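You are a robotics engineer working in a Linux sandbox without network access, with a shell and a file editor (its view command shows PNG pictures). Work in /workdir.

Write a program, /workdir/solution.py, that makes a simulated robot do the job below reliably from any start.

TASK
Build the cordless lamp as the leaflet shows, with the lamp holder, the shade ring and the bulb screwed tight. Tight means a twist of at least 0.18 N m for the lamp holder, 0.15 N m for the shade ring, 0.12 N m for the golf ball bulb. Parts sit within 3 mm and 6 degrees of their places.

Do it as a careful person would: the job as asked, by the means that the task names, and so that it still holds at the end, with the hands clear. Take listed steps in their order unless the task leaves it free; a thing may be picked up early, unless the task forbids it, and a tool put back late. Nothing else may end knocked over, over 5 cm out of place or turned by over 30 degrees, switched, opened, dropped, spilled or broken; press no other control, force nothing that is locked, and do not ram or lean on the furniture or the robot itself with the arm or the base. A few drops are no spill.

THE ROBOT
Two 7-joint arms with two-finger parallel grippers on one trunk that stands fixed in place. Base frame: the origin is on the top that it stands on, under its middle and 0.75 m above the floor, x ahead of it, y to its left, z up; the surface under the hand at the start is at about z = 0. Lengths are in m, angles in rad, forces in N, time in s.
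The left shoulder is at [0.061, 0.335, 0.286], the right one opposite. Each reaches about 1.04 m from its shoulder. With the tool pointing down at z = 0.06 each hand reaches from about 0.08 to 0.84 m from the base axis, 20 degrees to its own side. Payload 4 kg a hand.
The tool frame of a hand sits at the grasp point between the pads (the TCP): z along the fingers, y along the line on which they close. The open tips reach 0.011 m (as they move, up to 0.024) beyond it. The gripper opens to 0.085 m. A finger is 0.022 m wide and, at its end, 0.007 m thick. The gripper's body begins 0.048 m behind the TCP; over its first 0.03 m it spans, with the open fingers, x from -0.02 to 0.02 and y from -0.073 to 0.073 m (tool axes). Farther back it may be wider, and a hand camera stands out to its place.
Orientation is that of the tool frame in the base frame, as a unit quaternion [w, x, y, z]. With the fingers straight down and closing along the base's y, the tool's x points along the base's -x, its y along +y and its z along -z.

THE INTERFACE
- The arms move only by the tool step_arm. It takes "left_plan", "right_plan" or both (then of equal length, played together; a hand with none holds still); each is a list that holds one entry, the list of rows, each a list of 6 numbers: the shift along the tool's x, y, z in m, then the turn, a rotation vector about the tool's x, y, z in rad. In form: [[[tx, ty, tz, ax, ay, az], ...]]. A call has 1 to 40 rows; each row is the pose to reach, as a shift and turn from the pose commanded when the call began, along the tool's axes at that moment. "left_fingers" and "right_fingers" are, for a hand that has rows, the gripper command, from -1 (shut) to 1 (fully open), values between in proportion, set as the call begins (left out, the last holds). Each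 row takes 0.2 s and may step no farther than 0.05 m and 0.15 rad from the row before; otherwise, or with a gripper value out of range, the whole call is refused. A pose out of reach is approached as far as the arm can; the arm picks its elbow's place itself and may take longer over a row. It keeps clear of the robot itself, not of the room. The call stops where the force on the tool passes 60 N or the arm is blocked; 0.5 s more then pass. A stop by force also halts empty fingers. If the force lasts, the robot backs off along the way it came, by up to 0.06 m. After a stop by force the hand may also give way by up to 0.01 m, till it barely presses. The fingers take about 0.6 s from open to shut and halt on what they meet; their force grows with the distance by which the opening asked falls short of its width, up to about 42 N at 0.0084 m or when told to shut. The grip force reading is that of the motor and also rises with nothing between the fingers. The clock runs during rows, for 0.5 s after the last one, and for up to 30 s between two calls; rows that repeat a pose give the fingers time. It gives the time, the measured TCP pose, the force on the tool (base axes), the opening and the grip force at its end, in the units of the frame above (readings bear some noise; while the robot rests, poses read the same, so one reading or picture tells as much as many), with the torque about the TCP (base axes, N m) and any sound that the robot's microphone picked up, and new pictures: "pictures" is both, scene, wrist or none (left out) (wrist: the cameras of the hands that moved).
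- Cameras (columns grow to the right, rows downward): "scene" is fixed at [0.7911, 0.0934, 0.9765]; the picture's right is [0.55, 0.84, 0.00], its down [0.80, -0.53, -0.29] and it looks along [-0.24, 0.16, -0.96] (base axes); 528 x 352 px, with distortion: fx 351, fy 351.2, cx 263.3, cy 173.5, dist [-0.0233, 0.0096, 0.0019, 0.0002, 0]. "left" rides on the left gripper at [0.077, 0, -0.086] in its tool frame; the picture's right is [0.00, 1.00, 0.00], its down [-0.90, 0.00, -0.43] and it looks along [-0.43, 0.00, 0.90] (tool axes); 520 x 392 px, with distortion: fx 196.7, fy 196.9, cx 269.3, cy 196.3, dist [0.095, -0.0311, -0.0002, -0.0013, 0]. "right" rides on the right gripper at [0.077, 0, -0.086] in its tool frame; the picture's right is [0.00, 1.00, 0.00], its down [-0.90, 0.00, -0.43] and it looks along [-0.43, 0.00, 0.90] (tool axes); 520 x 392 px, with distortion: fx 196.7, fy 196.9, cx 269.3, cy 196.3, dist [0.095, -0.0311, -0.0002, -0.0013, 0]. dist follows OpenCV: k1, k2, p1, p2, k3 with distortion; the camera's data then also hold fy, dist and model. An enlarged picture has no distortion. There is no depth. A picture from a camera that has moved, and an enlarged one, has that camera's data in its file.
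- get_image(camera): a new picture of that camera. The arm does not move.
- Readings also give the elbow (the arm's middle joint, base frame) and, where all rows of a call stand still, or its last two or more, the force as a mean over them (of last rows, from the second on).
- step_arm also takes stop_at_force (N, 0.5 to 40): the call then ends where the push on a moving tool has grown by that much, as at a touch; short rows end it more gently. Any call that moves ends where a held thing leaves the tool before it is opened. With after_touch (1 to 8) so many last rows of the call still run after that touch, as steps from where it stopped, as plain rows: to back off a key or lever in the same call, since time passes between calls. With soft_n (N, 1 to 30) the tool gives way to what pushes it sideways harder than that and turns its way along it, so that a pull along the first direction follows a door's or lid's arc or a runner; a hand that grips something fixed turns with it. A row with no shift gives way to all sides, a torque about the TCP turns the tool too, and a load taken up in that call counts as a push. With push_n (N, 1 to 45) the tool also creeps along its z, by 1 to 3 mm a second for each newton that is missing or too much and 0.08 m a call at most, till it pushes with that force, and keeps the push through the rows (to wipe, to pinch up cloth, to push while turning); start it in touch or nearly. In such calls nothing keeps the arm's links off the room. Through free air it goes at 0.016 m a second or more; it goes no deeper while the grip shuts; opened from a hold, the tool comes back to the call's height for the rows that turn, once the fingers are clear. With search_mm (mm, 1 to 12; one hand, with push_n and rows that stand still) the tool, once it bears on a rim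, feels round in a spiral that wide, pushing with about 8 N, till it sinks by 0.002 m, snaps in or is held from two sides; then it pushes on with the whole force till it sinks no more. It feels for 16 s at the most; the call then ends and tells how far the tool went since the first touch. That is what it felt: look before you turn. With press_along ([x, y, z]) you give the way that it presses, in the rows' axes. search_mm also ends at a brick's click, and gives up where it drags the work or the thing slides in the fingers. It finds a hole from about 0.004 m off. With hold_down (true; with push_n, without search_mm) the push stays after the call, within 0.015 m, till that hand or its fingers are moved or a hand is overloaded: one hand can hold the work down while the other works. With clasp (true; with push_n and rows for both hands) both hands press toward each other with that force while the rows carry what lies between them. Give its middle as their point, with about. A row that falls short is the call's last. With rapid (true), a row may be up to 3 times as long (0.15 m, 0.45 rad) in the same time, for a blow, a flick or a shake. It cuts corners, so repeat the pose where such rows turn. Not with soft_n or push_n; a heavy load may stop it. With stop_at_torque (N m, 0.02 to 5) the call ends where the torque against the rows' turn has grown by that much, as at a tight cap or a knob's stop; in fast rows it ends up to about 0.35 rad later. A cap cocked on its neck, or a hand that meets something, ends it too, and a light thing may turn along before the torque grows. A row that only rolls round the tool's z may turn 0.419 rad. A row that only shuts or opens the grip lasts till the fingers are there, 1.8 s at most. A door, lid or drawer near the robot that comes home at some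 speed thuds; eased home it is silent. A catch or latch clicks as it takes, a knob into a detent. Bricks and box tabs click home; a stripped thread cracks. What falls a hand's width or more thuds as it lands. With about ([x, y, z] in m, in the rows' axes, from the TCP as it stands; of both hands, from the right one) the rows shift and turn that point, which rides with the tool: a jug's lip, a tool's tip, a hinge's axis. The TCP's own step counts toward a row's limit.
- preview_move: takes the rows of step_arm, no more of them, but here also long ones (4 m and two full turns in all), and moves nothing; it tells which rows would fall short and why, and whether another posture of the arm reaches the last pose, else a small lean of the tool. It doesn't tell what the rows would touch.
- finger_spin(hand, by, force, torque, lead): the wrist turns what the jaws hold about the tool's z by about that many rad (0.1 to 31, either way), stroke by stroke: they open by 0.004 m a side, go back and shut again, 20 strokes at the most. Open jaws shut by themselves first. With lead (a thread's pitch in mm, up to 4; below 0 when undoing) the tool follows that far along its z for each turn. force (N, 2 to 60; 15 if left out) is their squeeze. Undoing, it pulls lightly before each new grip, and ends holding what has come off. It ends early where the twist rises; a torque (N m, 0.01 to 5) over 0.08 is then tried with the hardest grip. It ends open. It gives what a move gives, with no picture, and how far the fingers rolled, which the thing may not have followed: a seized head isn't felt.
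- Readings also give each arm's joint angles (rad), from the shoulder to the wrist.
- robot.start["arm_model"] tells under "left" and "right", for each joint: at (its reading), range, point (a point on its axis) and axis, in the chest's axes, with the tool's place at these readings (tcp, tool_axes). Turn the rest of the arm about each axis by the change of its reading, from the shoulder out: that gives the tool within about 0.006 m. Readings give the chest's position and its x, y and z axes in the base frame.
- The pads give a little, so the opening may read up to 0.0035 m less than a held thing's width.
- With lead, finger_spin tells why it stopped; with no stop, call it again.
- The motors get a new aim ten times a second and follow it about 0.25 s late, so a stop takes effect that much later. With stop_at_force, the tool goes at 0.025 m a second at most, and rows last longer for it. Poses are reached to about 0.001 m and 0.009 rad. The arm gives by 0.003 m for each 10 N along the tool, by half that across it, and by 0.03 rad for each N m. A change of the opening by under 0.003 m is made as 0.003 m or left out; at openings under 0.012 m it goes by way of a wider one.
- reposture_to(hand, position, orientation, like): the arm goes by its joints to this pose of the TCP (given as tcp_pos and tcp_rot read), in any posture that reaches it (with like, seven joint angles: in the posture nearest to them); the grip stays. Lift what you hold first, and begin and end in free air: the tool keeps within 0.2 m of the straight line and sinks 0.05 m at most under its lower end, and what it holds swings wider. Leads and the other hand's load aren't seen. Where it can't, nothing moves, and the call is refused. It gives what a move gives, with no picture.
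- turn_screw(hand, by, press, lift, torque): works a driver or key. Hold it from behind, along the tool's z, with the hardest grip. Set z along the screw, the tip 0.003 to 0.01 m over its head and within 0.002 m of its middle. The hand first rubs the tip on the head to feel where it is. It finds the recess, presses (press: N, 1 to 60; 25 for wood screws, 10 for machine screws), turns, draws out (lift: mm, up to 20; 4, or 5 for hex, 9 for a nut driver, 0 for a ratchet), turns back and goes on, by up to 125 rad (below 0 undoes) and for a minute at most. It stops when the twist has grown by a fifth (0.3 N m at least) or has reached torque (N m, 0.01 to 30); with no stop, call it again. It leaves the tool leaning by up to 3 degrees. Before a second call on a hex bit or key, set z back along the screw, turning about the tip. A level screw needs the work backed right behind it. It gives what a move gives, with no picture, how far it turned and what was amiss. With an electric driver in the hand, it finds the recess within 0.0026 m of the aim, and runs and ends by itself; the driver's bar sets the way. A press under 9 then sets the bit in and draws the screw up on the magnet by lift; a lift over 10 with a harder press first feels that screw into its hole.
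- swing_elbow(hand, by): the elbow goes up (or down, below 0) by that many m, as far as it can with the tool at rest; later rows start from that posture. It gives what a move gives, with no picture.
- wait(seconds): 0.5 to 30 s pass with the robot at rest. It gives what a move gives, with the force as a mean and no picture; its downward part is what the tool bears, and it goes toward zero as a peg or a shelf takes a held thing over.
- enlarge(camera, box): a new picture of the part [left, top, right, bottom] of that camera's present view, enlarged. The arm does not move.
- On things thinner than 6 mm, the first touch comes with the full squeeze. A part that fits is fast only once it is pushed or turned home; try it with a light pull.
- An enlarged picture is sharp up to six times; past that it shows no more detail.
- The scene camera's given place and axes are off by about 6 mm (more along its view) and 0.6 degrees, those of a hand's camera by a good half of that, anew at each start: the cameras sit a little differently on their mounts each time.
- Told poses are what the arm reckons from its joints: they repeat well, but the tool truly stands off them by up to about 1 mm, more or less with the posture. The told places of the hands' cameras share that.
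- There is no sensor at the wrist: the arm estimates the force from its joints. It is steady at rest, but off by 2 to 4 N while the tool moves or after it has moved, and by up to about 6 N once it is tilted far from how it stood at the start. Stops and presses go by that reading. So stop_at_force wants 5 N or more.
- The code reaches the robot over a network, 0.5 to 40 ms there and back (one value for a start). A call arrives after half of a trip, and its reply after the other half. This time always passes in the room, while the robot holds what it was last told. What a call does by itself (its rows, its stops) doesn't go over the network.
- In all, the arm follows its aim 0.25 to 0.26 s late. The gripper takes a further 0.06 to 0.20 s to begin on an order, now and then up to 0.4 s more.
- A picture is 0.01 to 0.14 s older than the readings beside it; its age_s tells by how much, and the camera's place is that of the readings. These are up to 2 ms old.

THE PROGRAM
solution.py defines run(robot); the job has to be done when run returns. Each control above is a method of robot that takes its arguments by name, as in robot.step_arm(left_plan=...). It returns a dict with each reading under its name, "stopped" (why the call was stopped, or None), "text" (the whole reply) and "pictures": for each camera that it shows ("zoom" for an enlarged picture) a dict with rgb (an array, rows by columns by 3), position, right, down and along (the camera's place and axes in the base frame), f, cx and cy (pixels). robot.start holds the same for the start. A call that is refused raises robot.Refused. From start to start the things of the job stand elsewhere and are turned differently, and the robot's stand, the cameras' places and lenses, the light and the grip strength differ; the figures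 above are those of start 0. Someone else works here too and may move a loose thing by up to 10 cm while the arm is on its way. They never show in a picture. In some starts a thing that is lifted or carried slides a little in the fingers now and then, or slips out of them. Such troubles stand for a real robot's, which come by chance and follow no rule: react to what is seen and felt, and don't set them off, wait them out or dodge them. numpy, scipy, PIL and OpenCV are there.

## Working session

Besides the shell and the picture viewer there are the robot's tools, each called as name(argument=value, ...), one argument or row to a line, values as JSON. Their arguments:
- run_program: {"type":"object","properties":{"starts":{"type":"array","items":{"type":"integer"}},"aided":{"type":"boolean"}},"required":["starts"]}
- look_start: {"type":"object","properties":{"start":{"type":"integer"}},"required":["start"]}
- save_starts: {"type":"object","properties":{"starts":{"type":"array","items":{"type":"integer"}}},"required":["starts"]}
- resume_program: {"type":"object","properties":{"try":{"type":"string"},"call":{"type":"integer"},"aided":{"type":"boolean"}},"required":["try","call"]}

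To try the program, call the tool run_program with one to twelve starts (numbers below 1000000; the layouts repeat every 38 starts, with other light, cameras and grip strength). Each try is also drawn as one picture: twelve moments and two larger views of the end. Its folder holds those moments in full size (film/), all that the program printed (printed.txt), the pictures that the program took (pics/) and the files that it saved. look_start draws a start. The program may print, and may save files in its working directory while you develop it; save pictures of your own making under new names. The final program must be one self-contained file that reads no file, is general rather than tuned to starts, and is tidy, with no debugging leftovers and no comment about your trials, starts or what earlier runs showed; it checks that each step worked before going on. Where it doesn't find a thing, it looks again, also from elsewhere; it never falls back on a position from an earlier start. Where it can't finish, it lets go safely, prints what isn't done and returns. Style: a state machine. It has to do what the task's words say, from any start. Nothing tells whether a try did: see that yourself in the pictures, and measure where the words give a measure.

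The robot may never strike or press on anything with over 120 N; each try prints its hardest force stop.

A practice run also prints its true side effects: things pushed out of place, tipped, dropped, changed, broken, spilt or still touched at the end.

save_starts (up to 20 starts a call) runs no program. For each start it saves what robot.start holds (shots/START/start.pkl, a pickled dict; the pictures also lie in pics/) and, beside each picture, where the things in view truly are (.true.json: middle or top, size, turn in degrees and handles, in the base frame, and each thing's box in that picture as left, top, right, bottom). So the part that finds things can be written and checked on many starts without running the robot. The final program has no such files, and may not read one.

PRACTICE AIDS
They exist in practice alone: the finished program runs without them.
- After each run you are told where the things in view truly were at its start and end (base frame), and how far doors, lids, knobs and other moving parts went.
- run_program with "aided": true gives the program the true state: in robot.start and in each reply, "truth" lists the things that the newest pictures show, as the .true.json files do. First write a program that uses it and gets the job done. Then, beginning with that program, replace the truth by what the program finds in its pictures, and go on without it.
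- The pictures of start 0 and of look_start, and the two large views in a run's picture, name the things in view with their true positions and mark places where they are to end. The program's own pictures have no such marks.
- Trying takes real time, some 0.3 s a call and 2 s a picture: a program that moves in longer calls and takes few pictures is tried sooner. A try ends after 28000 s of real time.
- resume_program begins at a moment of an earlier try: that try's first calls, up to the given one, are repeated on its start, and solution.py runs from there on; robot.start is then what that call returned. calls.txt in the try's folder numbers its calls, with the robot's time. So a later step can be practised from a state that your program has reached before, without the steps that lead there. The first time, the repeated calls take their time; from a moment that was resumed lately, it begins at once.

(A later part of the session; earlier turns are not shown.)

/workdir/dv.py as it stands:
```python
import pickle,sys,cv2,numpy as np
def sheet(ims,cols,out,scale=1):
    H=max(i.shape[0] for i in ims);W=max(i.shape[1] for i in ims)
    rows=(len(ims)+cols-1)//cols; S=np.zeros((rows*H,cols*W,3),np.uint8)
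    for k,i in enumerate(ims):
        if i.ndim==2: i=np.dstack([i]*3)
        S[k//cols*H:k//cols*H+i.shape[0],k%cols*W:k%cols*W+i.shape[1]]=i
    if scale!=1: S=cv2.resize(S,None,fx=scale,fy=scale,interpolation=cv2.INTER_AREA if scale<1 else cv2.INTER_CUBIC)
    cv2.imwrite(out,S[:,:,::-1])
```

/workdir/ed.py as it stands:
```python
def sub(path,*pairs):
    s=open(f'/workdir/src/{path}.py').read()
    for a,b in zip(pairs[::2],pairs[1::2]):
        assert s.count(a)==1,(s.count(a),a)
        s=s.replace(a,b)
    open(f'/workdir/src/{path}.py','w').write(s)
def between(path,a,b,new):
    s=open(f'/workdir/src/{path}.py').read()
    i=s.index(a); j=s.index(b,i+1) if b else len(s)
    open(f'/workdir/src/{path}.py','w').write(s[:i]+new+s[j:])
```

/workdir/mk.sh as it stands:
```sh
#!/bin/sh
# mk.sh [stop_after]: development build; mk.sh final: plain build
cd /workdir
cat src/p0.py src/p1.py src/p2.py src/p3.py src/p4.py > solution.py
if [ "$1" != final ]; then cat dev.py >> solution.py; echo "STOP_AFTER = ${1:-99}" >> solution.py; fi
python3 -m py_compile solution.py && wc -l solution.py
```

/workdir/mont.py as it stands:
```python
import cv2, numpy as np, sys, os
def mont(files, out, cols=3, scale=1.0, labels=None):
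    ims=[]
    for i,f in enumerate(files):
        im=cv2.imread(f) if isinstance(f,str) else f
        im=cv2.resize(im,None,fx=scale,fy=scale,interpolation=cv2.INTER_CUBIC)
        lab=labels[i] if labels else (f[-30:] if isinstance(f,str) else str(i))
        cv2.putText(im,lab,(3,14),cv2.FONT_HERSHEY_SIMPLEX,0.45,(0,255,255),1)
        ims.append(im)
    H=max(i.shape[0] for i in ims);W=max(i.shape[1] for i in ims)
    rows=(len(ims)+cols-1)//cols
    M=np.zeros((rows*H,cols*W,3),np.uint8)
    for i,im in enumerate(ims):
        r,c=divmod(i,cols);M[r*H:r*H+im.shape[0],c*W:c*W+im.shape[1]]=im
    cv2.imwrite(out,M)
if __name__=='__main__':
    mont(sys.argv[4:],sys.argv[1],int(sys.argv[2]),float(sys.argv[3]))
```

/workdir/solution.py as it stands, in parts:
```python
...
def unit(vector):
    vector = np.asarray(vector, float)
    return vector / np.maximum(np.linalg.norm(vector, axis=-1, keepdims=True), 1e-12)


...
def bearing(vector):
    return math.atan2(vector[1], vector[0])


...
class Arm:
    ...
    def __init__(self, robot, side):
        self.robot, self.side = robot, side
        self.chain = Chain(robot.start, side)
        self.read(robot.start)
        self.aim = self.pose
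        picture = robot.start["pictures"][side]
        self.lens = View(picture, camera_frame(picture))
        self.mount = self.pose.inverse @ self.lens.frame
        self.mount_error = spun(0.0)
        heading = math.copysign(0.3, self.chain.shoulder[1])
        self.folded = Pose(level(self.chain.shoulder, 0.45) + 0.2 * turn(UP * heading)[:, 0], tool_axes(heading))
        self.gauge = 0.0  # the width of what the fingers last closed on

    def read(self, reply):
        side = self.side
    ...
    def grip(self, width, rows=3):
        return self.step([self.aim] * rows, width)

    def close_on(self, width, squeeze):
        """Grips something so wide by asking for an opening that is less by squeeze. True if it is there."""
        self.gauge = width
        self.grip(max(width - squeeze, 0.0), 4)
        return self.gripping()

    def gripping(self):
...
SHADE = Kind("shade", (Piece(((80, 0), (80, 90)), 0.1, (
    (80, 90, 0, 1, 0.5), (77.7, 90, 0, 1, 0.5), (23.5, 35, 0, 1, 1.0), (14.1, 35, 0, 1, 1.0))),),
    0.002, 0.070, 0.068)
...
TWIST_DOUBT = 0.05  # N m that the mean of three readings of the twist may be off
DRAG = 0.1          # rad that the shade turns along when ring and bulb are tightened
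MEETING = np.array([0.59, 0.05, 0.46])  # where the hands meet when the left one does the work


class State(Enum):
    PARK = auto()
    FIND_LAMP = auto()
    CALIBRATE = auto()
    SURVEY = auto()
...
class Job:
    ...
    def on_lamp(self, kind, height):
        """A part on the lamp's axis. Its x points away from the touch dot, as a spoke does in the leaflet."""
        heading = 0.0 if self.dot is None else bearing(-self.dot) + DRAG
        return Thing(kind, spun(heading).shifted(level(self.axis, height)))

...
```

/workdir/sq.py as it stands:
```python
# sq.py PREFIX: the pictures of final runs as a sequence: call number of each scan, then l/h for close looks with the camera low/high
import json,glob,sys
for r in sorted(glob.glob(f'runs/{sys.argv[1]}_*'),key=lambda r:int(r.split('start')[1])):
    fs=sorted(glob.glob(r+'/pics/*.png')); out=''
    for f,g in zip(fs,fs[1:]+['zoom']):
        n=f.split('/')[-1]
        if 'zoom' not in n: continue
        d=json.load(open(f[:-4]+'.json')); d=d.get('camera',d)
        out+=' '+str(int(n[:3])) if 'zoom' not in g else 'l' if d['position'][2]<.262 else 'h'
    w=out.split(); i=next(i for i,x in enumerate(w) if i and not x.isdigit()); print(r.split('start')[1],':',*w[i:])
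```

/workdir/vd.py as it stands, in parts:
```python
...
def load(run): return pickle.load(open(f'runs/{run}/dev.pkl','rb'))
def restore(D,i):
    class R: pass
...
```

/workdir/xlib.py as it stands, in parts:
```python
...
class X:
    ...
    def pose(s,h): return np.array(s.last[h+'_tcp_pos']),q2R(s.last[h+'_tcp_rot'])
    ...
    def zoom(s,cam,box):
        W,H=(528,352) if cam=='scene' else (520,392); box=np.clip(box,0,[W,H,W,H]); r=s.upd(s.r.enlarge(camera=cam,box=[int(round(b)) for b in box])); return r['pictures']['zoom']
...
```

```bash
cd /workdir && grep -ln "def close_on" src/*.py && python3 - <<'E'
from ed import *
sub('p0',
"""        self.gauge = 0.0  # the width of what the fingers last closed on
""",
"""        self.gauge = 0.0     # the width of what the fingers last closed on
        self.strength = 0.0  # their hardest grip so far
""",
"""        self.grip(max(width - squeeze, 0.0), 4)
""",
"""        self.grip(max(width - squeeze, 0.0), 4)
        self.strength = max(self.strength, self.squeeze)
""")
sub('p4',
"""DRAG = 0.1          # rad that the shade turns along when ring and bulb are tightened
MEETING = np.array([0.59, 0.05, 0.46])  # where the hands meet when the left one does the work
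""",
'''MEETING = np.array([0.59, 0.05, 0.46])  # where the hands meet when the left one does the work


def shade_drag(strength):
    """How far holder and shade turn along when ring and bulb are tightened: farther after a weak grip (N)."""
    return np.interp(strength, (20, 27), (0.13, 0.07))
''',
"bearing(-self.dot) + DRAG","bearing(-self.dot) + shade_drag(self.arm.strength)")
E
./mk.sh final && grep -n "DRAG\|strength" solution.py; awk 'length>120' solution.py | wc -l; python3 -m pyflakes solution.py 2>&1 | head; cp -r src old/src_040; python3 - <<'E'
from vd import *
j=restore(load('037_start20'),-10); j.arm.strength=30; print(j.on_lamp(SHADE,.217).pose.R[:,0], -unit(j.dot))
E
```

```text
src/p1.py
1852 solution.py
603:        strength = (slope * peaks)[np.arange(len(best)), best]
605:        weight = trust * view.holds(pixels) * strength ** 2 / (strength ** 2 + (4 * view.grain) ** 2)
1227:DRAG = 0.1          # rad that the shade turns along when ring and bulb are tightened
1296:        heading = 0.0 if self.dot is None else bearing(-self.dot) + DRAG
0
python3.13: No module named pyflakes
[-0.5   0.87  0.  ] [-0.41  0.91 -0.  ]Traceback (most recent call last):
  File "<stdin>", line 2, in <module>
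  File "/workdir/ed.py", line 4, in sub
    assert s.count(a)==1,(s.count(a),a)
           ^^^^^^^^^^^^^
AssertionError: (0, '        self.gauge = 0.0  # the width of what the fingers last closed on\n')
```

```bash
cd /workdir && python3 - <<'E'
from ed import *
sub('p1',
"""        self.gauge = 0.0  # the width of what the fingers last closed on
""",
"""        self.gauge = 0.0     # the width of what the fingers last closed on
        self.strength = 0.0  # their hardest grip so far
""",
"""        self.grip(max(width - squeeze, 0.0), 4)
""",
"""        self.grip(max(width - squeeze, 0.0), 4)
        self.strength = max(self.strength, self.squeeze)
""")
sub('p4',
"""DRAG = 0.1          # rad that the shade turns along when ring and bulb are tightened
MEETING = np.array([0.59, 0.05, 0.46])  # where the hands meet when the left one does the work
""",
'''MEETING = np.array([0.59, 0.05, 0.46])  # where the hands meet when the left one does the work


def shade_drag(strength):
    """How far holder and shade turn along when ring and bulb are tightened: farther after a weak grip (N)."""
    return np.interp(strength, (20, 27), (0.13, 0.07))
''',
"bearing(-self.dot) + DRAG","bearing(-self.dot) + shade_drag(self.arm.strength)")
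E
./mk.sh final && grep -n "DRAG\|\.strength\|shade_drag" solution.py; awk 'length>120' solution.py | wc -l; rm -rf old/src_040; cp -r src old/src_040; python3 - <<'E'
from vd import *
j=restore(load('037_start20'),-10)
for s in (18,24,30):
    j.arm.strength=s; print(s, math.degrees(bearing(j.on_lamp(SHADE,.217).pose.R[:,0])-bearing(-j.dot)))
E
```

```text
1858 solution.py
202:        self.strength = 0.0  # their hardest grip so far
257:        self.strength = max(self.strength, self.squeeze)
1232:def shade_drag(strength):
1302:        heading = 0.0 if self.dot is None else bearing(-self.dot) + shade_drag(self.arm.strength)
0
18 7.448451336700709
24 5.484024610537888
30 4.010704565915766
```

run_program(
  starts=[133,134,135,136,137,138,139,140,142,143,144,145],
)

```text
start 133: the program ran to its end; ended at 961 s after 502 calls; force stops 0; side effects: none; picture: runs/040_start133/film.png
truly, at the start (base frame, m): lamp base middle [0.416, 0.288, 0.114], turned -137.0 degrees; foot collar middle [0.635, 0.292, 0.014], turned 144.0 degrees; large crystal ball middle [0.771, 0.117, 0.027], turned -40.0 degrees; spacer middle [0.76, 0.201, 0.011], turned 144.0 degrees; medium crystal ball middle [0.648, 0.052, 0.027], turned 179.0 degrees; spacer middle [0.518, 0.142, 0.011], turned 144.0 degrees; small crystal ball middle [0.51, 0.373, 0.017], turned -47.0 degrees; neck sleeve middle [0.82, 0.187, 0.012], turned -106.0 degrees; drum shade middle [0.203, 0.447, 0.05], turned -119.0 degrees; lamp holder middle [0.394, 0.491, 0.034], turned 142.0 degrees; shade ring middle [0.354, 0.567, 0.013], turned -62.0 degrees; golf ball bulb middle [0.268, 0.589, 0.032], turned 142.0 degrees; parcel label middle [0.811, -0.53, 0.125], turned -126.0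 degrees; lamp shade tray middle [0.27, 0.461, 0.012], turned 142.0 degrees; label feeder middle [0.832, -0.545, 0.088], turned -126.0 degrees
truly, at the end (base frame, m): lamp base middle [0.417, 0.289, 0.114], turned 167.0 degrees; foot collar middle [0.418, 0.289, 0.029], turned 35.0 degrees; large crystal ball middle [0.418, 0.29, 0.064], turned 175.0 degrees; medium crystal ball middle [0.418, 0.289, 0.123], turned 65.0 degrees; spacer middle [0.418, 0.289, 0.096], turned 76.0 degrees; small crystal ball middle [0.418, 0.289, 0.174], turned 50.0 degrees; neck sleeve middle [0.418, 0.289, 0.203], turned 128.0 degrees; drum shade middle [0.418, 0.29, 0.262], turned -72.0 degrees; lamp holder middle [0.417, 0.289, 0.244], turned 124.0 degrees; shade ring middle [0.417, 0.289, 0.26], turned 56.0 degrees; golf ball bulb middle [0.417, 0.289, 0.282], turned -144.0 degrees
The lamp is built.

start 134: the program ran to its end; ended at 914 s after 476 calls; force stops 0; side effects: none; picture: runs/040_start134/film.png
truly, at the start (base frame, m): lamp base middle [0.418, 0.299, 0.114], turned 43.0 degrees; foot collar middle [0.606, 0.271, 0.014], turned 140.0 degrees; large crystal ball middle [0.556, 0.034, 0.031], turned 178.0 degrees; spacer middle [0.716, 0.145, 0.011], turned -34.0 degrees; medium crystal ball middle [0.624, 0.149, 0.027], turned -89.0 degrees; spacer middle [0.481, 0.128, 0.011], turned 140.0 degrees; small crystal ball middle [0.57, 0.199, 0.022], turned -153.0 degrees; neck sleeve middle [0.763, 0.134, 0.012], turned 75.0 degrees; drum shade middle [0.212, 0.463, 0.05], turned -30.0 degrees; lamp holder middle [0.379, 0.498, 0.034], turned 141.0 degrees; shade ring middle [0.317, 0.548, 0.013], turned 141.0 degrees; golf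 ball bulb middle [0.254, 0.598, 0.032], turned 141.0 degrees; parcel label middle [0.728, -0.561, 0.125], turned -130.0 degrees; label feeder middle [0.748, -0.578, 0.088], turned -130.0 degrees; lamp shade tray middle [0.254, 0.47, 0.012], turned 141.0 degrees; peg tray middle [0.796, -0.618, 0.237], turned -130.0 degrees
truly, at the end (base frame, m): lamp base middle [0.419, 0.297, 0.114], turned 2.0 degrees; foot collar middle [0.419, 0.296, 0.029], turned 57.0 degrees; large crystal ball middle [0.419, 0.297, 0.064], turned 127.0 degrees; medium crystal ball middle [0.418, 0.296, 0.123], turned -164.0 degrees; spacer middle [0.42, 0.297, 0.096], turned 159.0 degrees; small crystal ball middle [0.42, 0.297, 0.174], turned 151.0 degrees; neck sleeve middle [0.42, 0.297, 0.203], turned -21.0 degrees; drum shade middle [0.418, 0.296, 0.262], turned 125.0 degrees; lamp holder middle [0.419, 0.297, 0.244], turned -10.0 degrees; shade ring middle [0.419, 0.297, 0.26], turned -76.0 degrees; golf ball bulb middle [0.419, 0.297, 0.282], turned -144.0 degrees
The lamp is built.

start 135: the program ran to its end; ended at 1145 s after 596 calls; force stops 0; side effects: none; picture: runs/040_start135/film.png
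truly, at the start (base frame, m): lamp base middle [0.514, -0.325, 0.114], turned 13.0 degrees; foot collar middle [0.573, -0.563, 0.014], turned 50.0 degrees; large crystal ball middle [0.335, -0.52, 0.031], turned 159.0 degrees; spacer middle [0.493, -0.648, 0.011], turned 60.0 degrees; medium crystal ball middle [0.458, -0.572, 0.027], turned -165.0 degrees; spacer middle [0.43, -0.438, 0.011], turned 50.0 degrees; small crystal ball middle [0.519, -0.511, 0.022], turned -7.0 degrees; neck sleeve middle [0.495, -0.708, 0.017], turned 48.0 degrees; drum shade middle [0.693, -0.155, 0.05], turned 55.0 degrees; lamp holder middle [0.774, -0.309, 0.034], turned 55.0 degrees; shade ring middle [0.854, -0.244, 0.013], turned -5.0 degrees; golf ball bulb middle [0.898, -0.175, 0.023], turned -153.0 degrees; cordless lamp leaflet middle [0.357, -0.144, 0.133], turned 63.0 degrees; lamp stem tray middle [0.449, -0.557, 0.008], turned 50.0 degrees; lamp shade tray middle [0.738, -0.186, 0.012], turned 55.0 degrees
truly, at the end (base frame, m): lamp base middle [0.513, -0.321, 0.114], turned -43.0 degrees; foot collar middle [0.513, -0.321, 0.029], turned -152.0 degrees; large crystal ball middle [0.514, -0.321, 0.064], turned -20.0 degrees; medium crystal ball middle [0.513, -0.321, 0.123], turned -2.0 degrees; spacer middle [0.513, -0.321, 0.096], turned -34.0 degrees; small crystal ball middle [0.513, -0.321, 0.174], turned 155.0 degrees; neck sleeve middle [0.513, -0.321, 0.203], turned 164.0 degrees; drum shade middle [0.512, -0.321, 0.262], turned -42.0 degrees; lamp holder middle [0.513, -0.321, 0.244], turned -87.0 degrees; shade ring middle [0.513, -0.321, 0.26], turned -43.0 degrees; golf ball bulb middle [0.513, -0.321, 0.282], turned -63.0 degrees
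The lamp is built.

start 136: the program ran to its end; ended at 1015 s after 516 calls; force stops 0; side effects: none; picture: runs/040_start136/film.png
truly, at the start (base frame, m): lamp base middle [0.398, 0.194, 0.114], turned -151.0 degrees; foot collar middle [0.611, 0.155, 0.014], turned 124.0 degrees; large crystal ball middle [0.533, -0.094, 0.031], turned 41.0 degrees; spacer middle [0.698, 0.027, 0.011], turned 124.0 degrees; medium crystal ball middle [0.574, 0.021, 0.027], turned -79.0 degrees; spacer middle [0.451, 0.052, 0.011], turned 124.0 degrees; small crystal ball middle [0.534, 0.226, 0.017], turned 54.0 degrees; neck sleeve middle [0.702, -0.038, 0.012], turned -104.0 degrees; drum shade middle [0.275, 0.436, 0.05], turned -24.0 degrees; lamp holder middle [0.455, 0.424, 0.034], turned 124.0 degrees; shade ring middle [0.41, 0.49, 0.013], turned 124.0 degrees; golf ball bulb middle [0.4, 0.549, 0.021], turned -148.0 degrees; cordless lamp leaflet middle [0.185, 0.073, 0.133], turned 118.0 degrees; lamp stem tray middle [0.57, 0.037, 0.008], turned 124.0 degrees; lamp shade tray middle [0.328, 0.434, 0.012], turned 124.0 degrees
truly, at the end (base frame, m): lamp base middle [0.4, 0.194, 0.114], turned -161.0 degrees; foot collar middle [0.4, 0.195, 0.029], turned 66.0 degrees; large crystal ball middle [0.4, 0.195, 0.064], turned -13.0 degrees; spacer middle [0.399, 0.194, 0.151], turned 63.0 degrees; medium crystal ball middle [0.401, 0.194, 0.123], turned -121.0 degrees; spacer middle [0.401, 0.194, 0.096], turned 107.0 degrees; small crystal ball middle [0.4, 0.195, 0.174], turned -156.0 degrees; neck sleeve middle [0.4, 0.195, 0.203], turned -160.0 degrees; drum shade middle [0.401, 0.194, 0.262], turned 81.0 degrees; lamp holder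 middle [0.4, 0.194, 0.244], turned 147.0 degrees; shade ring middle [0.4, 0.194, 0.26], turned -163.0 degrees; golf ball bulb middle [0.4, 0.194, 0.282], turned -143.0 degrees
The lamp is built.

start 137: the program ran to its end; ended at 1270 s after 607 calls; force stops 0; side effects: none; picture: runs/040_start137/film.png
truly, at the start (base frame, m): lamp base middle [0.352, -0.253, 0.114], turned 126.0 degrees; foot collar middle [0.424, -0.464, 0.014], turned 57.0 degrees; large crystal ball middle [0.185, -0.462, 0.031], turned 106.0 degrees; spacer middle [0.342, -0.517, 0.011], turned -6.0 degrees; medium crystal ball middle [0.292, -0.472, 0.027], turned -50.0 degrees; spacer middle [0.267, -0.356, 0.011], turned 57.0 degrees; small crystal ball middle [0.496, -0.315, 0.017], turned -170.0 degrees; neck sleeve middle [0.404, -0.549, 0.017], turned 61.0 degrees; drum shade middle [0.566, -0.025, 0.05], turned -50.0 degrees; lamp holder middle [0.614, -0.209, 0.034], turned 55.0 degrees; shade ring middle [0.659, -0.143, 0.013], turned 55.0 degrees; golf ball bulb middle [0.717, -0.114, 0.023], turned 171.0 degrees; lamp stem tray middle [0.299, -0.472, 0.008], turned 57.0 degrees; cordless lamp leaflet middle [0.206, -0.057, 0.133], turned 50.0 degrees; lamp shade tray middle [0.577, -0.086, 0.012], turned 55.0 degrees; teal shorts middle [0.598, 0.214, 0.036], its own corners (two of the hem, then the upper outer ends) [[0.537, 0.199, 0.006], [0.637, 0.149, 0.006], [0.637, 0.12, 0.03], [0.509, 0.166, 0.01]], the middle of its top edge [0.661, 0.156, 0.05], 19% lying open
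truly, at the end (base frame, m): lamp base middle [0.353, -0.252, 0.114], turned 57.0 degrees; foot collar middle [0.353, -0.252, 0.029], turned -144.0 degrees; large crystal ball middle [0.353, -0.252, 0.064], turned 20.0 degrees; spacer middle [0.353, -0.252, 0.151], turned -170.0 degrees; medium crystal ball middle [0.352, -0.251, 0.123], turned 144.0 degrees; spacer middle [0.353, -0.252, 0.096], turned 8.0 degrees; small crystal ball middle [0.352, -0.253, 0.174], turned -47.0 degrees; neck sleeve middle [0.353, -0.252, 0.203], turned -162.0 degrees; drum shade middle [0.354, -0.252, 0.262], turned -60.0 degrees; lamp holder middle [0.353, -0.252, 0.244], turned 11.0 degrees; shade ring middle [0.353, -0.252, 0.26], turned 24.0 degrees; golf ball bulb middle [0.353, -0.252, 0.282], turned -140.0 degrees
The lamp is built.

start 138: the program ran to its end; ended at 1269 s after 612 calls; force stops 0; side effects: none; picture: runs/040_start138/film.png
truly, at the start (base frame, m): lamp base middle [0.456, -0.308, 0.114], turned -146.0 degrees; foot collar middle [0.444, -0.479, 0.014], turned 55.0 degrees; large crystal ball middle [0.224, -0.406, 0.031], turned -126.0 degrees; spacer middle [0.323, -0.588, 0.011], turned 28.0 degrees; medium crystal ball middle [0.343, -0.498, 0.027], turned -135.0 degrees; spacer middle [0.29, -0.367, 0.011], turned 55.0 degrees; small crystal ball middle [0.382, -0.424, 0.022], turned -79.0 degrees; neck sleeve middle [0.321, -0.639, 0.012], turned 20.0 degrees; drum shade middle [0.563, -0.04, 0.05], turned 131.0 degrees; lamp holder middle [0.64, -0.232, 0.034], turned 54.0 degrees; shade ring middle [0.645, -0.158, 0.013], turned -126.0 degrees; golf ball bulb middle [0.698, -0.09, 0.023], turned 122.0 degrees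; cordless lamp leaflet middle [0.22, -0.093, 0.133], turned 56.0 degrees; lamp shade tray middle [0.606, -0.108, 0.012], turned 54.0 degrees; lamp stem tray middle [0.319, -0.484, 0.008], turned 55.0 degrees; teal shorts middle [0.634, 0.194, 0.036], its own corners (two of the hem, then the upper outer ends) [[0.573, 0.18, 0.006], [0.672, 0.128, 0.006], [0.671, 0.1, 0.03], [0.544, 0.148, 0.01]], the middle of its top edge [0.697, 0.135, 0.05], 19% lying open
truly, at the end (base frame, m): lamp base middle [0.463, -0.307, 0.114], turned 156.0 degrees; foot collar middle [0.462, -0.308, 0.029], turned -120.0 degrees; medium crystal ball middle [0.463, -0.308, 0.123], turned 38.0 degrees; spacer middle [0.462, -0.307, 0.096], turned -157.0 degrees; small crystal ball middle [0.464, -0.307, 0.174], turned 105.0 degrees; neck sleeve middle [0.463, -0.308, 0.203], turned 11.0 degrees; drum shade middle [0.463, -0.309, 0.262], turned 157.0 degrees; lamp holder middle [0.463, -0.307, 0.244], turned 163.0 degrees; shade ring middle [0.463, -0.307, 0.26], turned -125.0 degrees; golf ball bulb middle [0.463, -0.307, 0.282], turned -18.0 degrees
The lamp is built.

start 139: the program ran to its end; ended at 946 s after 498 calls; force stops 0; side effects: none; picture: runs/040_start139/film.png
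truly, at the start (base frame, m): lamp base middle [0.496, 0.287, 0.114], turned 44.0 degrees; foot collar middle [0.685, 0.238, 0.014], turned 129.0 degrees; large crystal ball middle [0.582, 0.022, 0.031], turned -155.0 degrees; spacer middle [0.748, 0.132, 0.011], turned -112.0 degrees; medium crystal ball middle [0.653, 0.12, 0.027], turned -141.0 degrees; spacer middle [0.535, 0.122, 0.011], turned 129.0 degrees; small crystal ball middle [0.595, 0.165, 0.022], turned -87.0 degrees; neck sleeve middle [0.733, 0.18, 0.017], turned 129.0 degrees; drum shade middle [0.323, 0.42, 0.05], turned 136.0 degrees; lamp holder middle [0.488, 0.477, 0.034], turned 136.0 degrees; shade ring middle [0.348, 0.564, 0.013], turned -15.0 degrees; golf ball bulb middle [0.366, 0.613, 0.022], turned -110.0 degrees; lamp shade tray middle [0.361, 0.46, 0.012], turned 136.0 degrees; cordless lamp leaflet middle [0.249, 0.132, 0.133], turned 132.0 degrees; teal shorts middle [0.067, 0.573, 0.036], its own corners (two of the hem, then the upper outer ends) [[0.067, 0.51, 0.006], [0.14, 0.595, 0.006], [0.168, 0.587, 0.03], [0.092, 0.475, 0.01]], the middle of its top edge [0.139, 0.62, 0.05], 19% lying open; lamp stem tray middle [0.655, 0.117, 0.008], turned 129.0 degrees
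truly, at the end (base frame, m): lamp base middle [0.497, 0.288, 0.114], turned -10.0 degrees; foot collar middle [0.498, 0.287, 0.029], turned 28.0 degrees; large crystal ball middle [0.498, 0.288, 0.064], turned 139.0 degrees; spacer middle [0.498, 0.287, 0.151], turned 171.0 degrees; medium crystal ball middle [0.497, 0.287, 0.123], turned 110.0 degrees; spacer middle [0.497, 0.288, 0.096], turned 38.0 degrees; small crystal ball middle [0.497, 0.287, 0.174], turned -139.0 degrees; neck sleeve middle [0.498, 0.288, 0.203], turned 58.0 degrees; drum shade middle [0.496, 0.287, 0.262], turned -128.0 degrees; lamp holder middle [0.497, 0.288, 0.244], turned -61.0 degrees; shade ring middle [0.497, 0.288, 0.26], turned 117.0 degrees; golf ball bulb middle [0.497, 0.288, 0.282], turned -28.0 degrees; cordless lamp leaflet middle [0.249, 0.132, 0.133], turned 132.0 degrees
The lamp is built.

start 140: the program ran to its end; ended at 1065 s after 556 calls; force stops 0; side effects: none; picture: runs/040_start140/film.png
truly, at the start (base frame, m): lamp base middle [0.43, 0.288, 0.114], turned 145.0 degrees; foot collar middle [0.656, 0.317, 0.014], turned 139.0 degrees; large crystal ball middle [0.56, 0.103, 0.031], turned 125.0 degrees; spacer middle [0.714, 0.21, 0.011], turned -133.0 degrees; medium crystal ball middle [0.654, 0.061, 0.027], turned 146.0 degrees; spacer middle [0.528, 0.177, 0.011], turned 139.0 degrees; small crystal ball middle [0.558, 0.23, 0.022], turned 132.0 degrees; neck sleeve middle [0.757, 0.277, 0.017], turned -87.0 degrees; drum shade middle [0.256, 0.475, 0.05], turned -89.0 degrees; lamp holder middle [0.437, 0.537, 0.034], turned 139.0 degrees; shade ring middle [0.395, 0.589, 0.013], turned -162.0 degrees; golf ball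 bulb middle [0.357, 0.647, 0.023], turned -58.0 degrees; cordless lamp leaflet middle [0.259, 0.132, 0.133], turned 133.0 degrees; lamp stem tray middle [0.648, 0.192, 0.008], turned 139.0 degrees; lamp shade tray middle [0.311, 0.514, 0.012], turned 139.0 degrees
truly, at the end (base frame, m): lamp base middle [0.431, 0.286, 0.114], turned 114.0 degrees; foot collar middle [0.432, 0.287, 0.029], turned 52.0 degrees; large crystal ball middle [0.431, 0.286, 0.064], turned -178.0 degrees; spacer middle [0.431, 0.287, 0.151], turned 101.0 degrees; medium crystal ball middle [0.431, 0.287, 0.123], turned 64.0 degrees; spacer middle [0.432, 0.286, 0.096], turned -106.0 degrees; small crystal ball middle [0.431, 0.286, 0.174], turned -110.0 degrees; neck sleeve middle [0.432, 0.287, 0.203], turned 95.0 degrees; drum shade middle [0.432, 0.286, 0.262], turned -5.0 degrees; lamp holder middle [0.431, 0.286, 0.244], turned 49.0 degrees; shade ring middle [0.431, 0.286, 0.26], turned -150.0 degrees; golf ball bulb middle [0.431, 0.286, 0.282], turned -97.0 degrees; cordless lamp leaflet middle [0.259, 0.132, 0.133], turned 133.0 degrees
The lamp is built.

start 142: the program ran to its end; ended at 1054 s after 521 calls; force stops 0; side effects: none; picture: runs/040_start142/film.png
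truly, at the start (base frame, m): lamp base middle [0.397, -0.441, 0.114], turned -73.0 degrees; foot collar middle [0.314, -0.587, 0.014], turned 42.0 degrees; large crystal ball middle [0.132, -0.495, 0.031], turned 42.0 degrees; spacer middle [0.201, -0.636, 0.011], turned 20.0 degrees; medium crystal ball middle [0.102, -0.599, 0.027], turned 102.0 degrees; spacer middle [0.191, -0.442, 0.011], turned 42.0 degrees; small crystal ball middle [0.218, -0.493, 0.022], turned -63.0 degrees; neck sleeve middle [0.186, -0.76, 0.012], turned -53.0 degrees; drum shade middle [0.502, -0.213, 0.05], turned 41.0 degrees; lamp holder middle [0.544, -0.383, 0.034], turned 41.0 degrees; shade ring middle [0.632, -0.353, 0.013], turned -19.0 degrees; golf ball bulb middle [0.628, -0.262, 0.023], turned 138.0 degrees; cordless lamp leaflet middle [0.255, -0.105, 0.133], turned 34.0 degrees; teal shorts middle [0.658, 0.023, 0.036], its own corners (two of the hem, then the upper outer ends) [[0.595, 0.024, 0.006], [0.679, -0.05, 0.006], [0.671, -0.078, 0.03], [0.559, -0.001, 0.01]], the middle of its top edge [0.704, -0.05, 0.05], 19% lying open; lamp shade tray middle [0.538, -0.255, 0.012], turned 41.0 degrees; lamp stem tray middle [0.192, -0.562, 0.008], turned 42.0 degrees
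truly, at the end (base frame, m): lamp base middle [0.397, -0.441, 0.114], turned -140.0 degrees; large crystal ball middle [0.397, -0.441, 0.064], turned -66.0 degrees; medium crystal ball middle [0.398, -0.441, 0.123], turned 117.0 degrees; small crystal ball middle [0.398, -0.441, 0.174], turned 39.0 degrees; neck sleeve middle [0.397, -0.44, 0.203], turned 83.0 degrees; drum shade middle [0.397, -0.441, 0.262], turned 103.0 degrees; lamp holder middle [0.397, -0.441, 0.244], turned -150.0 degrees; shade ring middle [0.397, -0.441, 0.26], turned -7.0 degrees; golf ball bulb middle [0.397, -0.441, 0.282], turned 38.0 degrees
The lamp is built.

start 143: the program ran to its end; ended at 1078 s after 562 calls; force stops 0; side effects: none; picture: runs/040_start143/film.png
truly, at the start (base frame, m): lamp base middle [0.456, 0.314, 0.114], turned -30.0 degrees; foot collar middle [0.645, 0.338, 0.014], turned 146.0 degrees; large crystal ball middle [0.652, 0.131, 0.031], turned -125.0 degrees; spacer middle [0.774, 0.251, 0.011], turned 146.0 degrees; medium crystal ball middle [0.737, 0.199, 0.027], turned 78.0 degrees; spacer middle [0.535, 0.182, 0.011], turned 146.0 degrees; small crystal ball middle [0.598, 0.205, 0.022], turned 35.0 degrees; neck sleeve middle [0.775, 0.323, 0.012], turned 118.0 degrees; drum shade middle [0.243, 0.426, 0.05], turned -89.0 degrees; lamp holder middle [0.4, 0.529, 0.034], turned 146.0 degrees; shade ring middle [0.333, 0.573, 0.013], turned 146.0 degrees; golf ball bulb middle [0.239, 0.604, 0.023], turned 142.0 degrees; cordless lamp leaflet middle [0.272, 0.112, 0.133], turned 141.0 degrees; lamp shade tray middle [0.278, 0.49, 0.012], turned 146.0 degrees
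truly, at the end (base frame, m): lamp base middle [0.459, 0.315, 0.114], turned -94.0 degrees; foot collar middle [0.46, 0.315, 0.029], turned 37.0 degrees; large crystal ball middle [0.46, 0.315, 0.064], turned 132.0 degrees; spacer middle [0.46, 0.315, 0.151], turned -2.0 degrees; medium crystal ball middle [0.459, 0.315, 0.123], turned -85.0 degrees; spacer middle [0.459, 0.315, 0.096], turned 142.0 degrees; small crystal ball middle [0.459, 0.315, 0.174], turned -28.0 degrees; neck sleeve middle [0.459, 0.316, 0.203], turned -81.0 degrees; drum shade middle [0.458, 0.315, 0.262], turned 27.0 degrees; lamp holder middle [0.459, 0.315, 0.244], turned -117.0 degrees; shade ring middle [0.459, 0.315, 0.26], turned 179.0 degrees; golf ball bulb middle [0.459, 0.315, 0.282], turned -23.0 degrees
The lamp is built.

start 144: the program ran to its end; ended at 993 s after 511 calls; force stops 0; side effects: none; picture: runs/040_start144/film.png
truly, at the start (base frame, m): lamp base middle [0.486, 0.279, 0.114], turned -53.0 degrees; foot collar middle [0.63, 0.217, 0.014], turned 134.0 degrees; large crystal ball middle [0.581, 0.081, 0.031], turned 143.0 degrees; spacer middle [0.667, 0.116, 0.011], turned -22.0 degrees; medium crystal ball middle [0.648, 0.011, 0.027], turned -18.0 degrees; spacer middle [0.49, 0.089, 0.011], turned 134.0 degrees; small crystal ball middle [0.532, 0.148, 0.022], turned -57.0 degrees; neck sleeve middle [0.762, 0.047, 0.012], turned 17.0 degrees; drum shade middle [0.268, 0.428, 0.05], turned 30.0 degrees; lamp holder middle [0.442, 0.457, 0.034], turned 137.0 degrees; shade ring middle [0.383, 0.512, 0.013], turned 137.0 degrees; golf ball bulb middle [0.368, 0.587, 0.023], turned -89.0 degrees; cordless lamp leaflet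 middle [0.222, 0.075, 0.133], turned 128.0 degrees; lamp shade tray middle [0.315, 0.439, 0.012], turned 137.0 degrees; lamp stem tray middle [0.61, 0.093, 0.008], turned 134.0 degrees
truly, at the end (base frame, m): lamp base middle [0.488, 0.28, 0.114], turned -91.0 degrees; foot collar middle [0.489, 0.28, 0.029], turned 62.0 degrees; large crystal ball middle [0.488, 0.281, 0.064], turned 90.0 degrees; spacer middle [0.488, 0.28, 0.151], turned 72.0 degrees; medium crystal ball middle [0.489, 0.281, 0.123], turned -75.0 degrees; spacer middle [0.487, 0.28, 0.096], turned 59.0 degrees; small crystal ball middle [0.489, 0.281, 0.174], turned 60.0 degrees; neck sleeve middle [0.489, 0.28, 0.203], turned -65.0 degrees; drum shade middle [0.488, 0.281, 0.262], turned 148.0 degrees; lamp holder middle [0.488, 0.28, 0.244], turned -127.0 degrees; shade ring middle [0.488, 0.28, 0.26], turned 103.0 degrees; golf ball bulb middle [0.488, 0.28, 0.282], turned 19.0 degrees
The lamp is built.

start 145: the program ran to its end; ended at 1085 s after 521 calls; force stops 0; side effects: none; picture: runs/040_start145/film.png
truly, at the start (base frame, m): lamp base middle [0.374, -0.273, 0.114], turned -63.0 degrees; foot collar middle [0.416, -0.496, 0.014], turned 52.0 degrees; large crystal ball middle [0.193, -0.46, 0.031], turned -64.0 degrees; spacer middle [0.34, -0.586, 0.011], turned -42.0 degrees; medium crystal ball middle [0.301, -0.545, 0.027], turned 154.0 degrees; spacer middle [0.268, -0.376, 0.011], turned 52.0 degrees; small crystal ball middle [0.358, -0.465, 0.022], turned -165.0 degrees; neck sleeve middle [0.421, -0.597, 0.012], turned -74.0 degrees; drum shade middle [0.545, -0.057, 0.05], turned 167.0 degrees; lamp holder middle [0.617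, -0.253, 0.034], turned 53.0 degrees; shade ring middle [0.685, -0.206, 0.013], turned 94.0 degrees; golf ball bulb middle [0.716, -0.153, 0.022], turned -115.0 degrees; lamp shade tray middle [0.585, -0.129, 0.012], turned 53.0 degrees; teal shorts middle [0.619, 0.172, 0.036], its own corners (two of the hem, then the upper outer ends) [[0.558, 0.159, 0.006], [0.655, 0.105, 0.006], [0.654, 0.077, 0.03], [0.528, 0.127, 0.01]], the middle of its top edge [0.68, 0.111, 0.05], 19% lying open; lamp stem tray middle [0.291, -0.494, 0.008], turned 52.0 degrees; cordless lamp leaflet middle [0.23, -0.095, 0.133], turned 53.0 degrees
truly, at the end (base frame, m): lamp base middle [0.374, -0.275, 0.114], turned -109.0 degrees; foot collar middle [0.374, -0.274, 0.029], turned -1.0 degrees; large crystal ball middle [0.374, -0.274, 0.064], turned -169.0 degrees; medium crystal ball middle [0.374, -0.275, 0.123], turned 8.0 degrees; small crystal ball middle [0.374, -0.276, 0.174], turned 31.0 degrees; neck sleeve middle [0.374, -0.275, 0.203], turned 24.0 degrees; drum shade middle [0.374, -0.276, 0.262], turned 127.0 degrees; lamp holder middle [0.374, -0.275, 0.244], turned -83.0 degrees; shade ring middle [0.374, -0.275, 0.26], turned -66.0 degrees; golf ball bulb middle [0.374, -0.275, 0.282], turned 10.0 degrees
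The lamp is built.
```

```bash
cd /workdir; python3 sq.py 040 | cut -c1-400; python3 -c "
import cv2,glob
from mont import mont
ims=[];labs=[]
for d in sorted(glob.glob('runs/040_*')):
    im=cv2.imread(d+'/film.png')
    ims.append(im[600:,:640]); labs.append(d[5:])
mont(ims,'v/end040.png',4,0.62,labs)
"
```

```text
133 : 66llhhh 99llhhh 130llhhh 159llhhh 189llhhh 218llhhh 250llhhh 279llhhhhhh 377llhhh 404llhhhhh 488llhhhhh
134 : 62llhhh 95llhhh 127llhhh 156llhhh 186llhhh 215llhhh 243llhhh 271llhhhhhh 364llhhh 393llhhhhh 463llhhhhh
135 : 67llhhh 102llhhh 134llhhh 164llhhh 195llhhhh 229llhhhh 261llhhh 291llhhhhhhhh 434llhhhh 463ll 481llhhhhh 555ll 572llhhhhhhh
136 : 67llhhhh 102llhhh 133llhhh 162llhhh 190llhhh 220llhhh 250llhhh 278llhhhhhh 384llhhhh 416llhhhhh 488llhhhhhhh
137 : 68llllllllhhh 120llhhhhhh 187llhhh 219llhhh 247llhhh 277l 292 297llhhh 327llhhh 356llhhh 386llhhhhhh 484llhhh 511llhhhhh 583llhhhhhhh
138 : 67llllllllhhh 123llhhh 153llhhh 184llhhh 215ll 232 237llhhh 266l 274 278llhhhhh 312llhhh 340llhhhhhh 445ll 462 466l 480 485llhhhh 514llhhhhh 587llhhhhhhh
139 : 61llhhh 94llhhh 125llhhh 157llhhh 187llhhh 215llhhh 243llhhh 271llhhhhhh 366llhhh 395llhhhhh 467llhhhhhhh
140 : 67llhhh 100ll 118 123llhhh 155llhhh 187llhhh 216llhhh 245llhhhh 278llhhh 309llhhhhhh 414llhhh 441llhhhhh 526llhhhhhhh
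142 : 62llhhh 98llhhh 130llhhh 161llhhh 191llhhh 223llhhh 252llhhh 283llhhhhhh 391llhhh 418llhhhhh 493llhhhhhhh
143 : 67llhhh 100llhhh 132llhhh 161llhhh 191llhhh 220llhhhh 250llhhh 281llhhhhhh 377llhhh 405llhhhhh 482l 489ll 507l 514 518ll 537llhhhhhhh
144 : 62llhhh 95llhhh 127llhhh 156llhhh 185llhhh 214llhhh 246llhhh 275llhhhhhh 375llhhhh 405llhhhhh 484llhhhhhhh
145 : 68llllllllhhh 122llhhh 153llhhh 181llhhh 212llhhh 243llhhh 273llhhh 301llhhhhhh 394llhhh 421llhhhhh 496llhhhhhhh
```

View /workdir/v/end040.png

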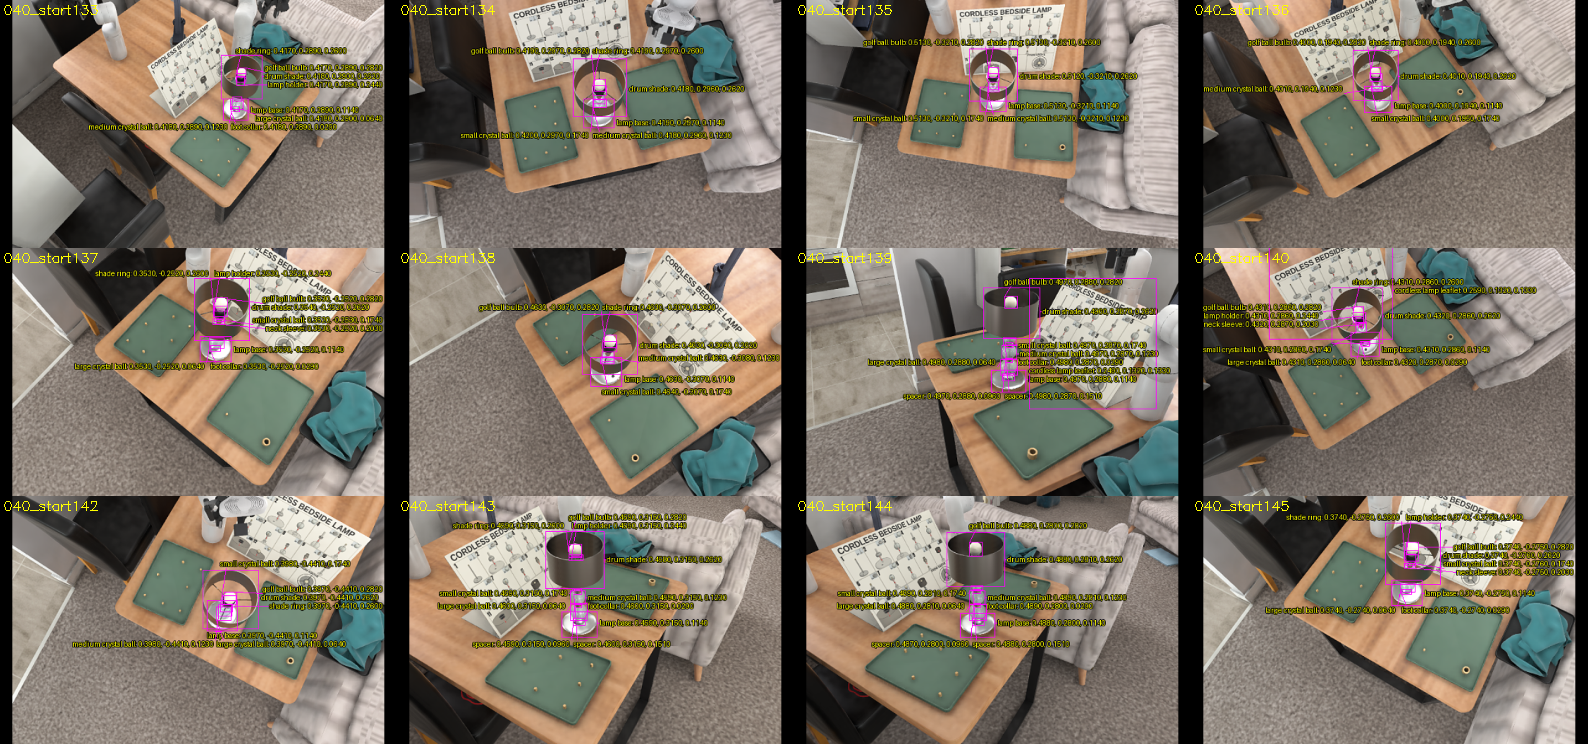

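```bash
cd /workdir && python3 - <<'E'
from vd import *
def mk(L,out):
    ims=[]
    for s,lo,hi in L:
        for f in sorted(glob.glob(f'runs/040_start{s}/pics/*zoom.png')):
            n=int(f.split('/')[-1][:3])
            if lo<=n<=hi:
                im=cv2.resize(cv2.imread(f)[...,::-1],(234,176),interpolation=cv2.INTER_AREA); cv2.putText(im,f'{s}:{n}',(5,15),0,.5,(255,255,0),1); ims.append(im)
    sheet(ims,8,out,1.0)
mk([(135,463,481),(137,120,186),(137,277,297),(138,215,237),(138,266,278),(138,445,485),(140,100,123),(143,482,537)],'v/a.png')
E
```

```text
(no output)
```

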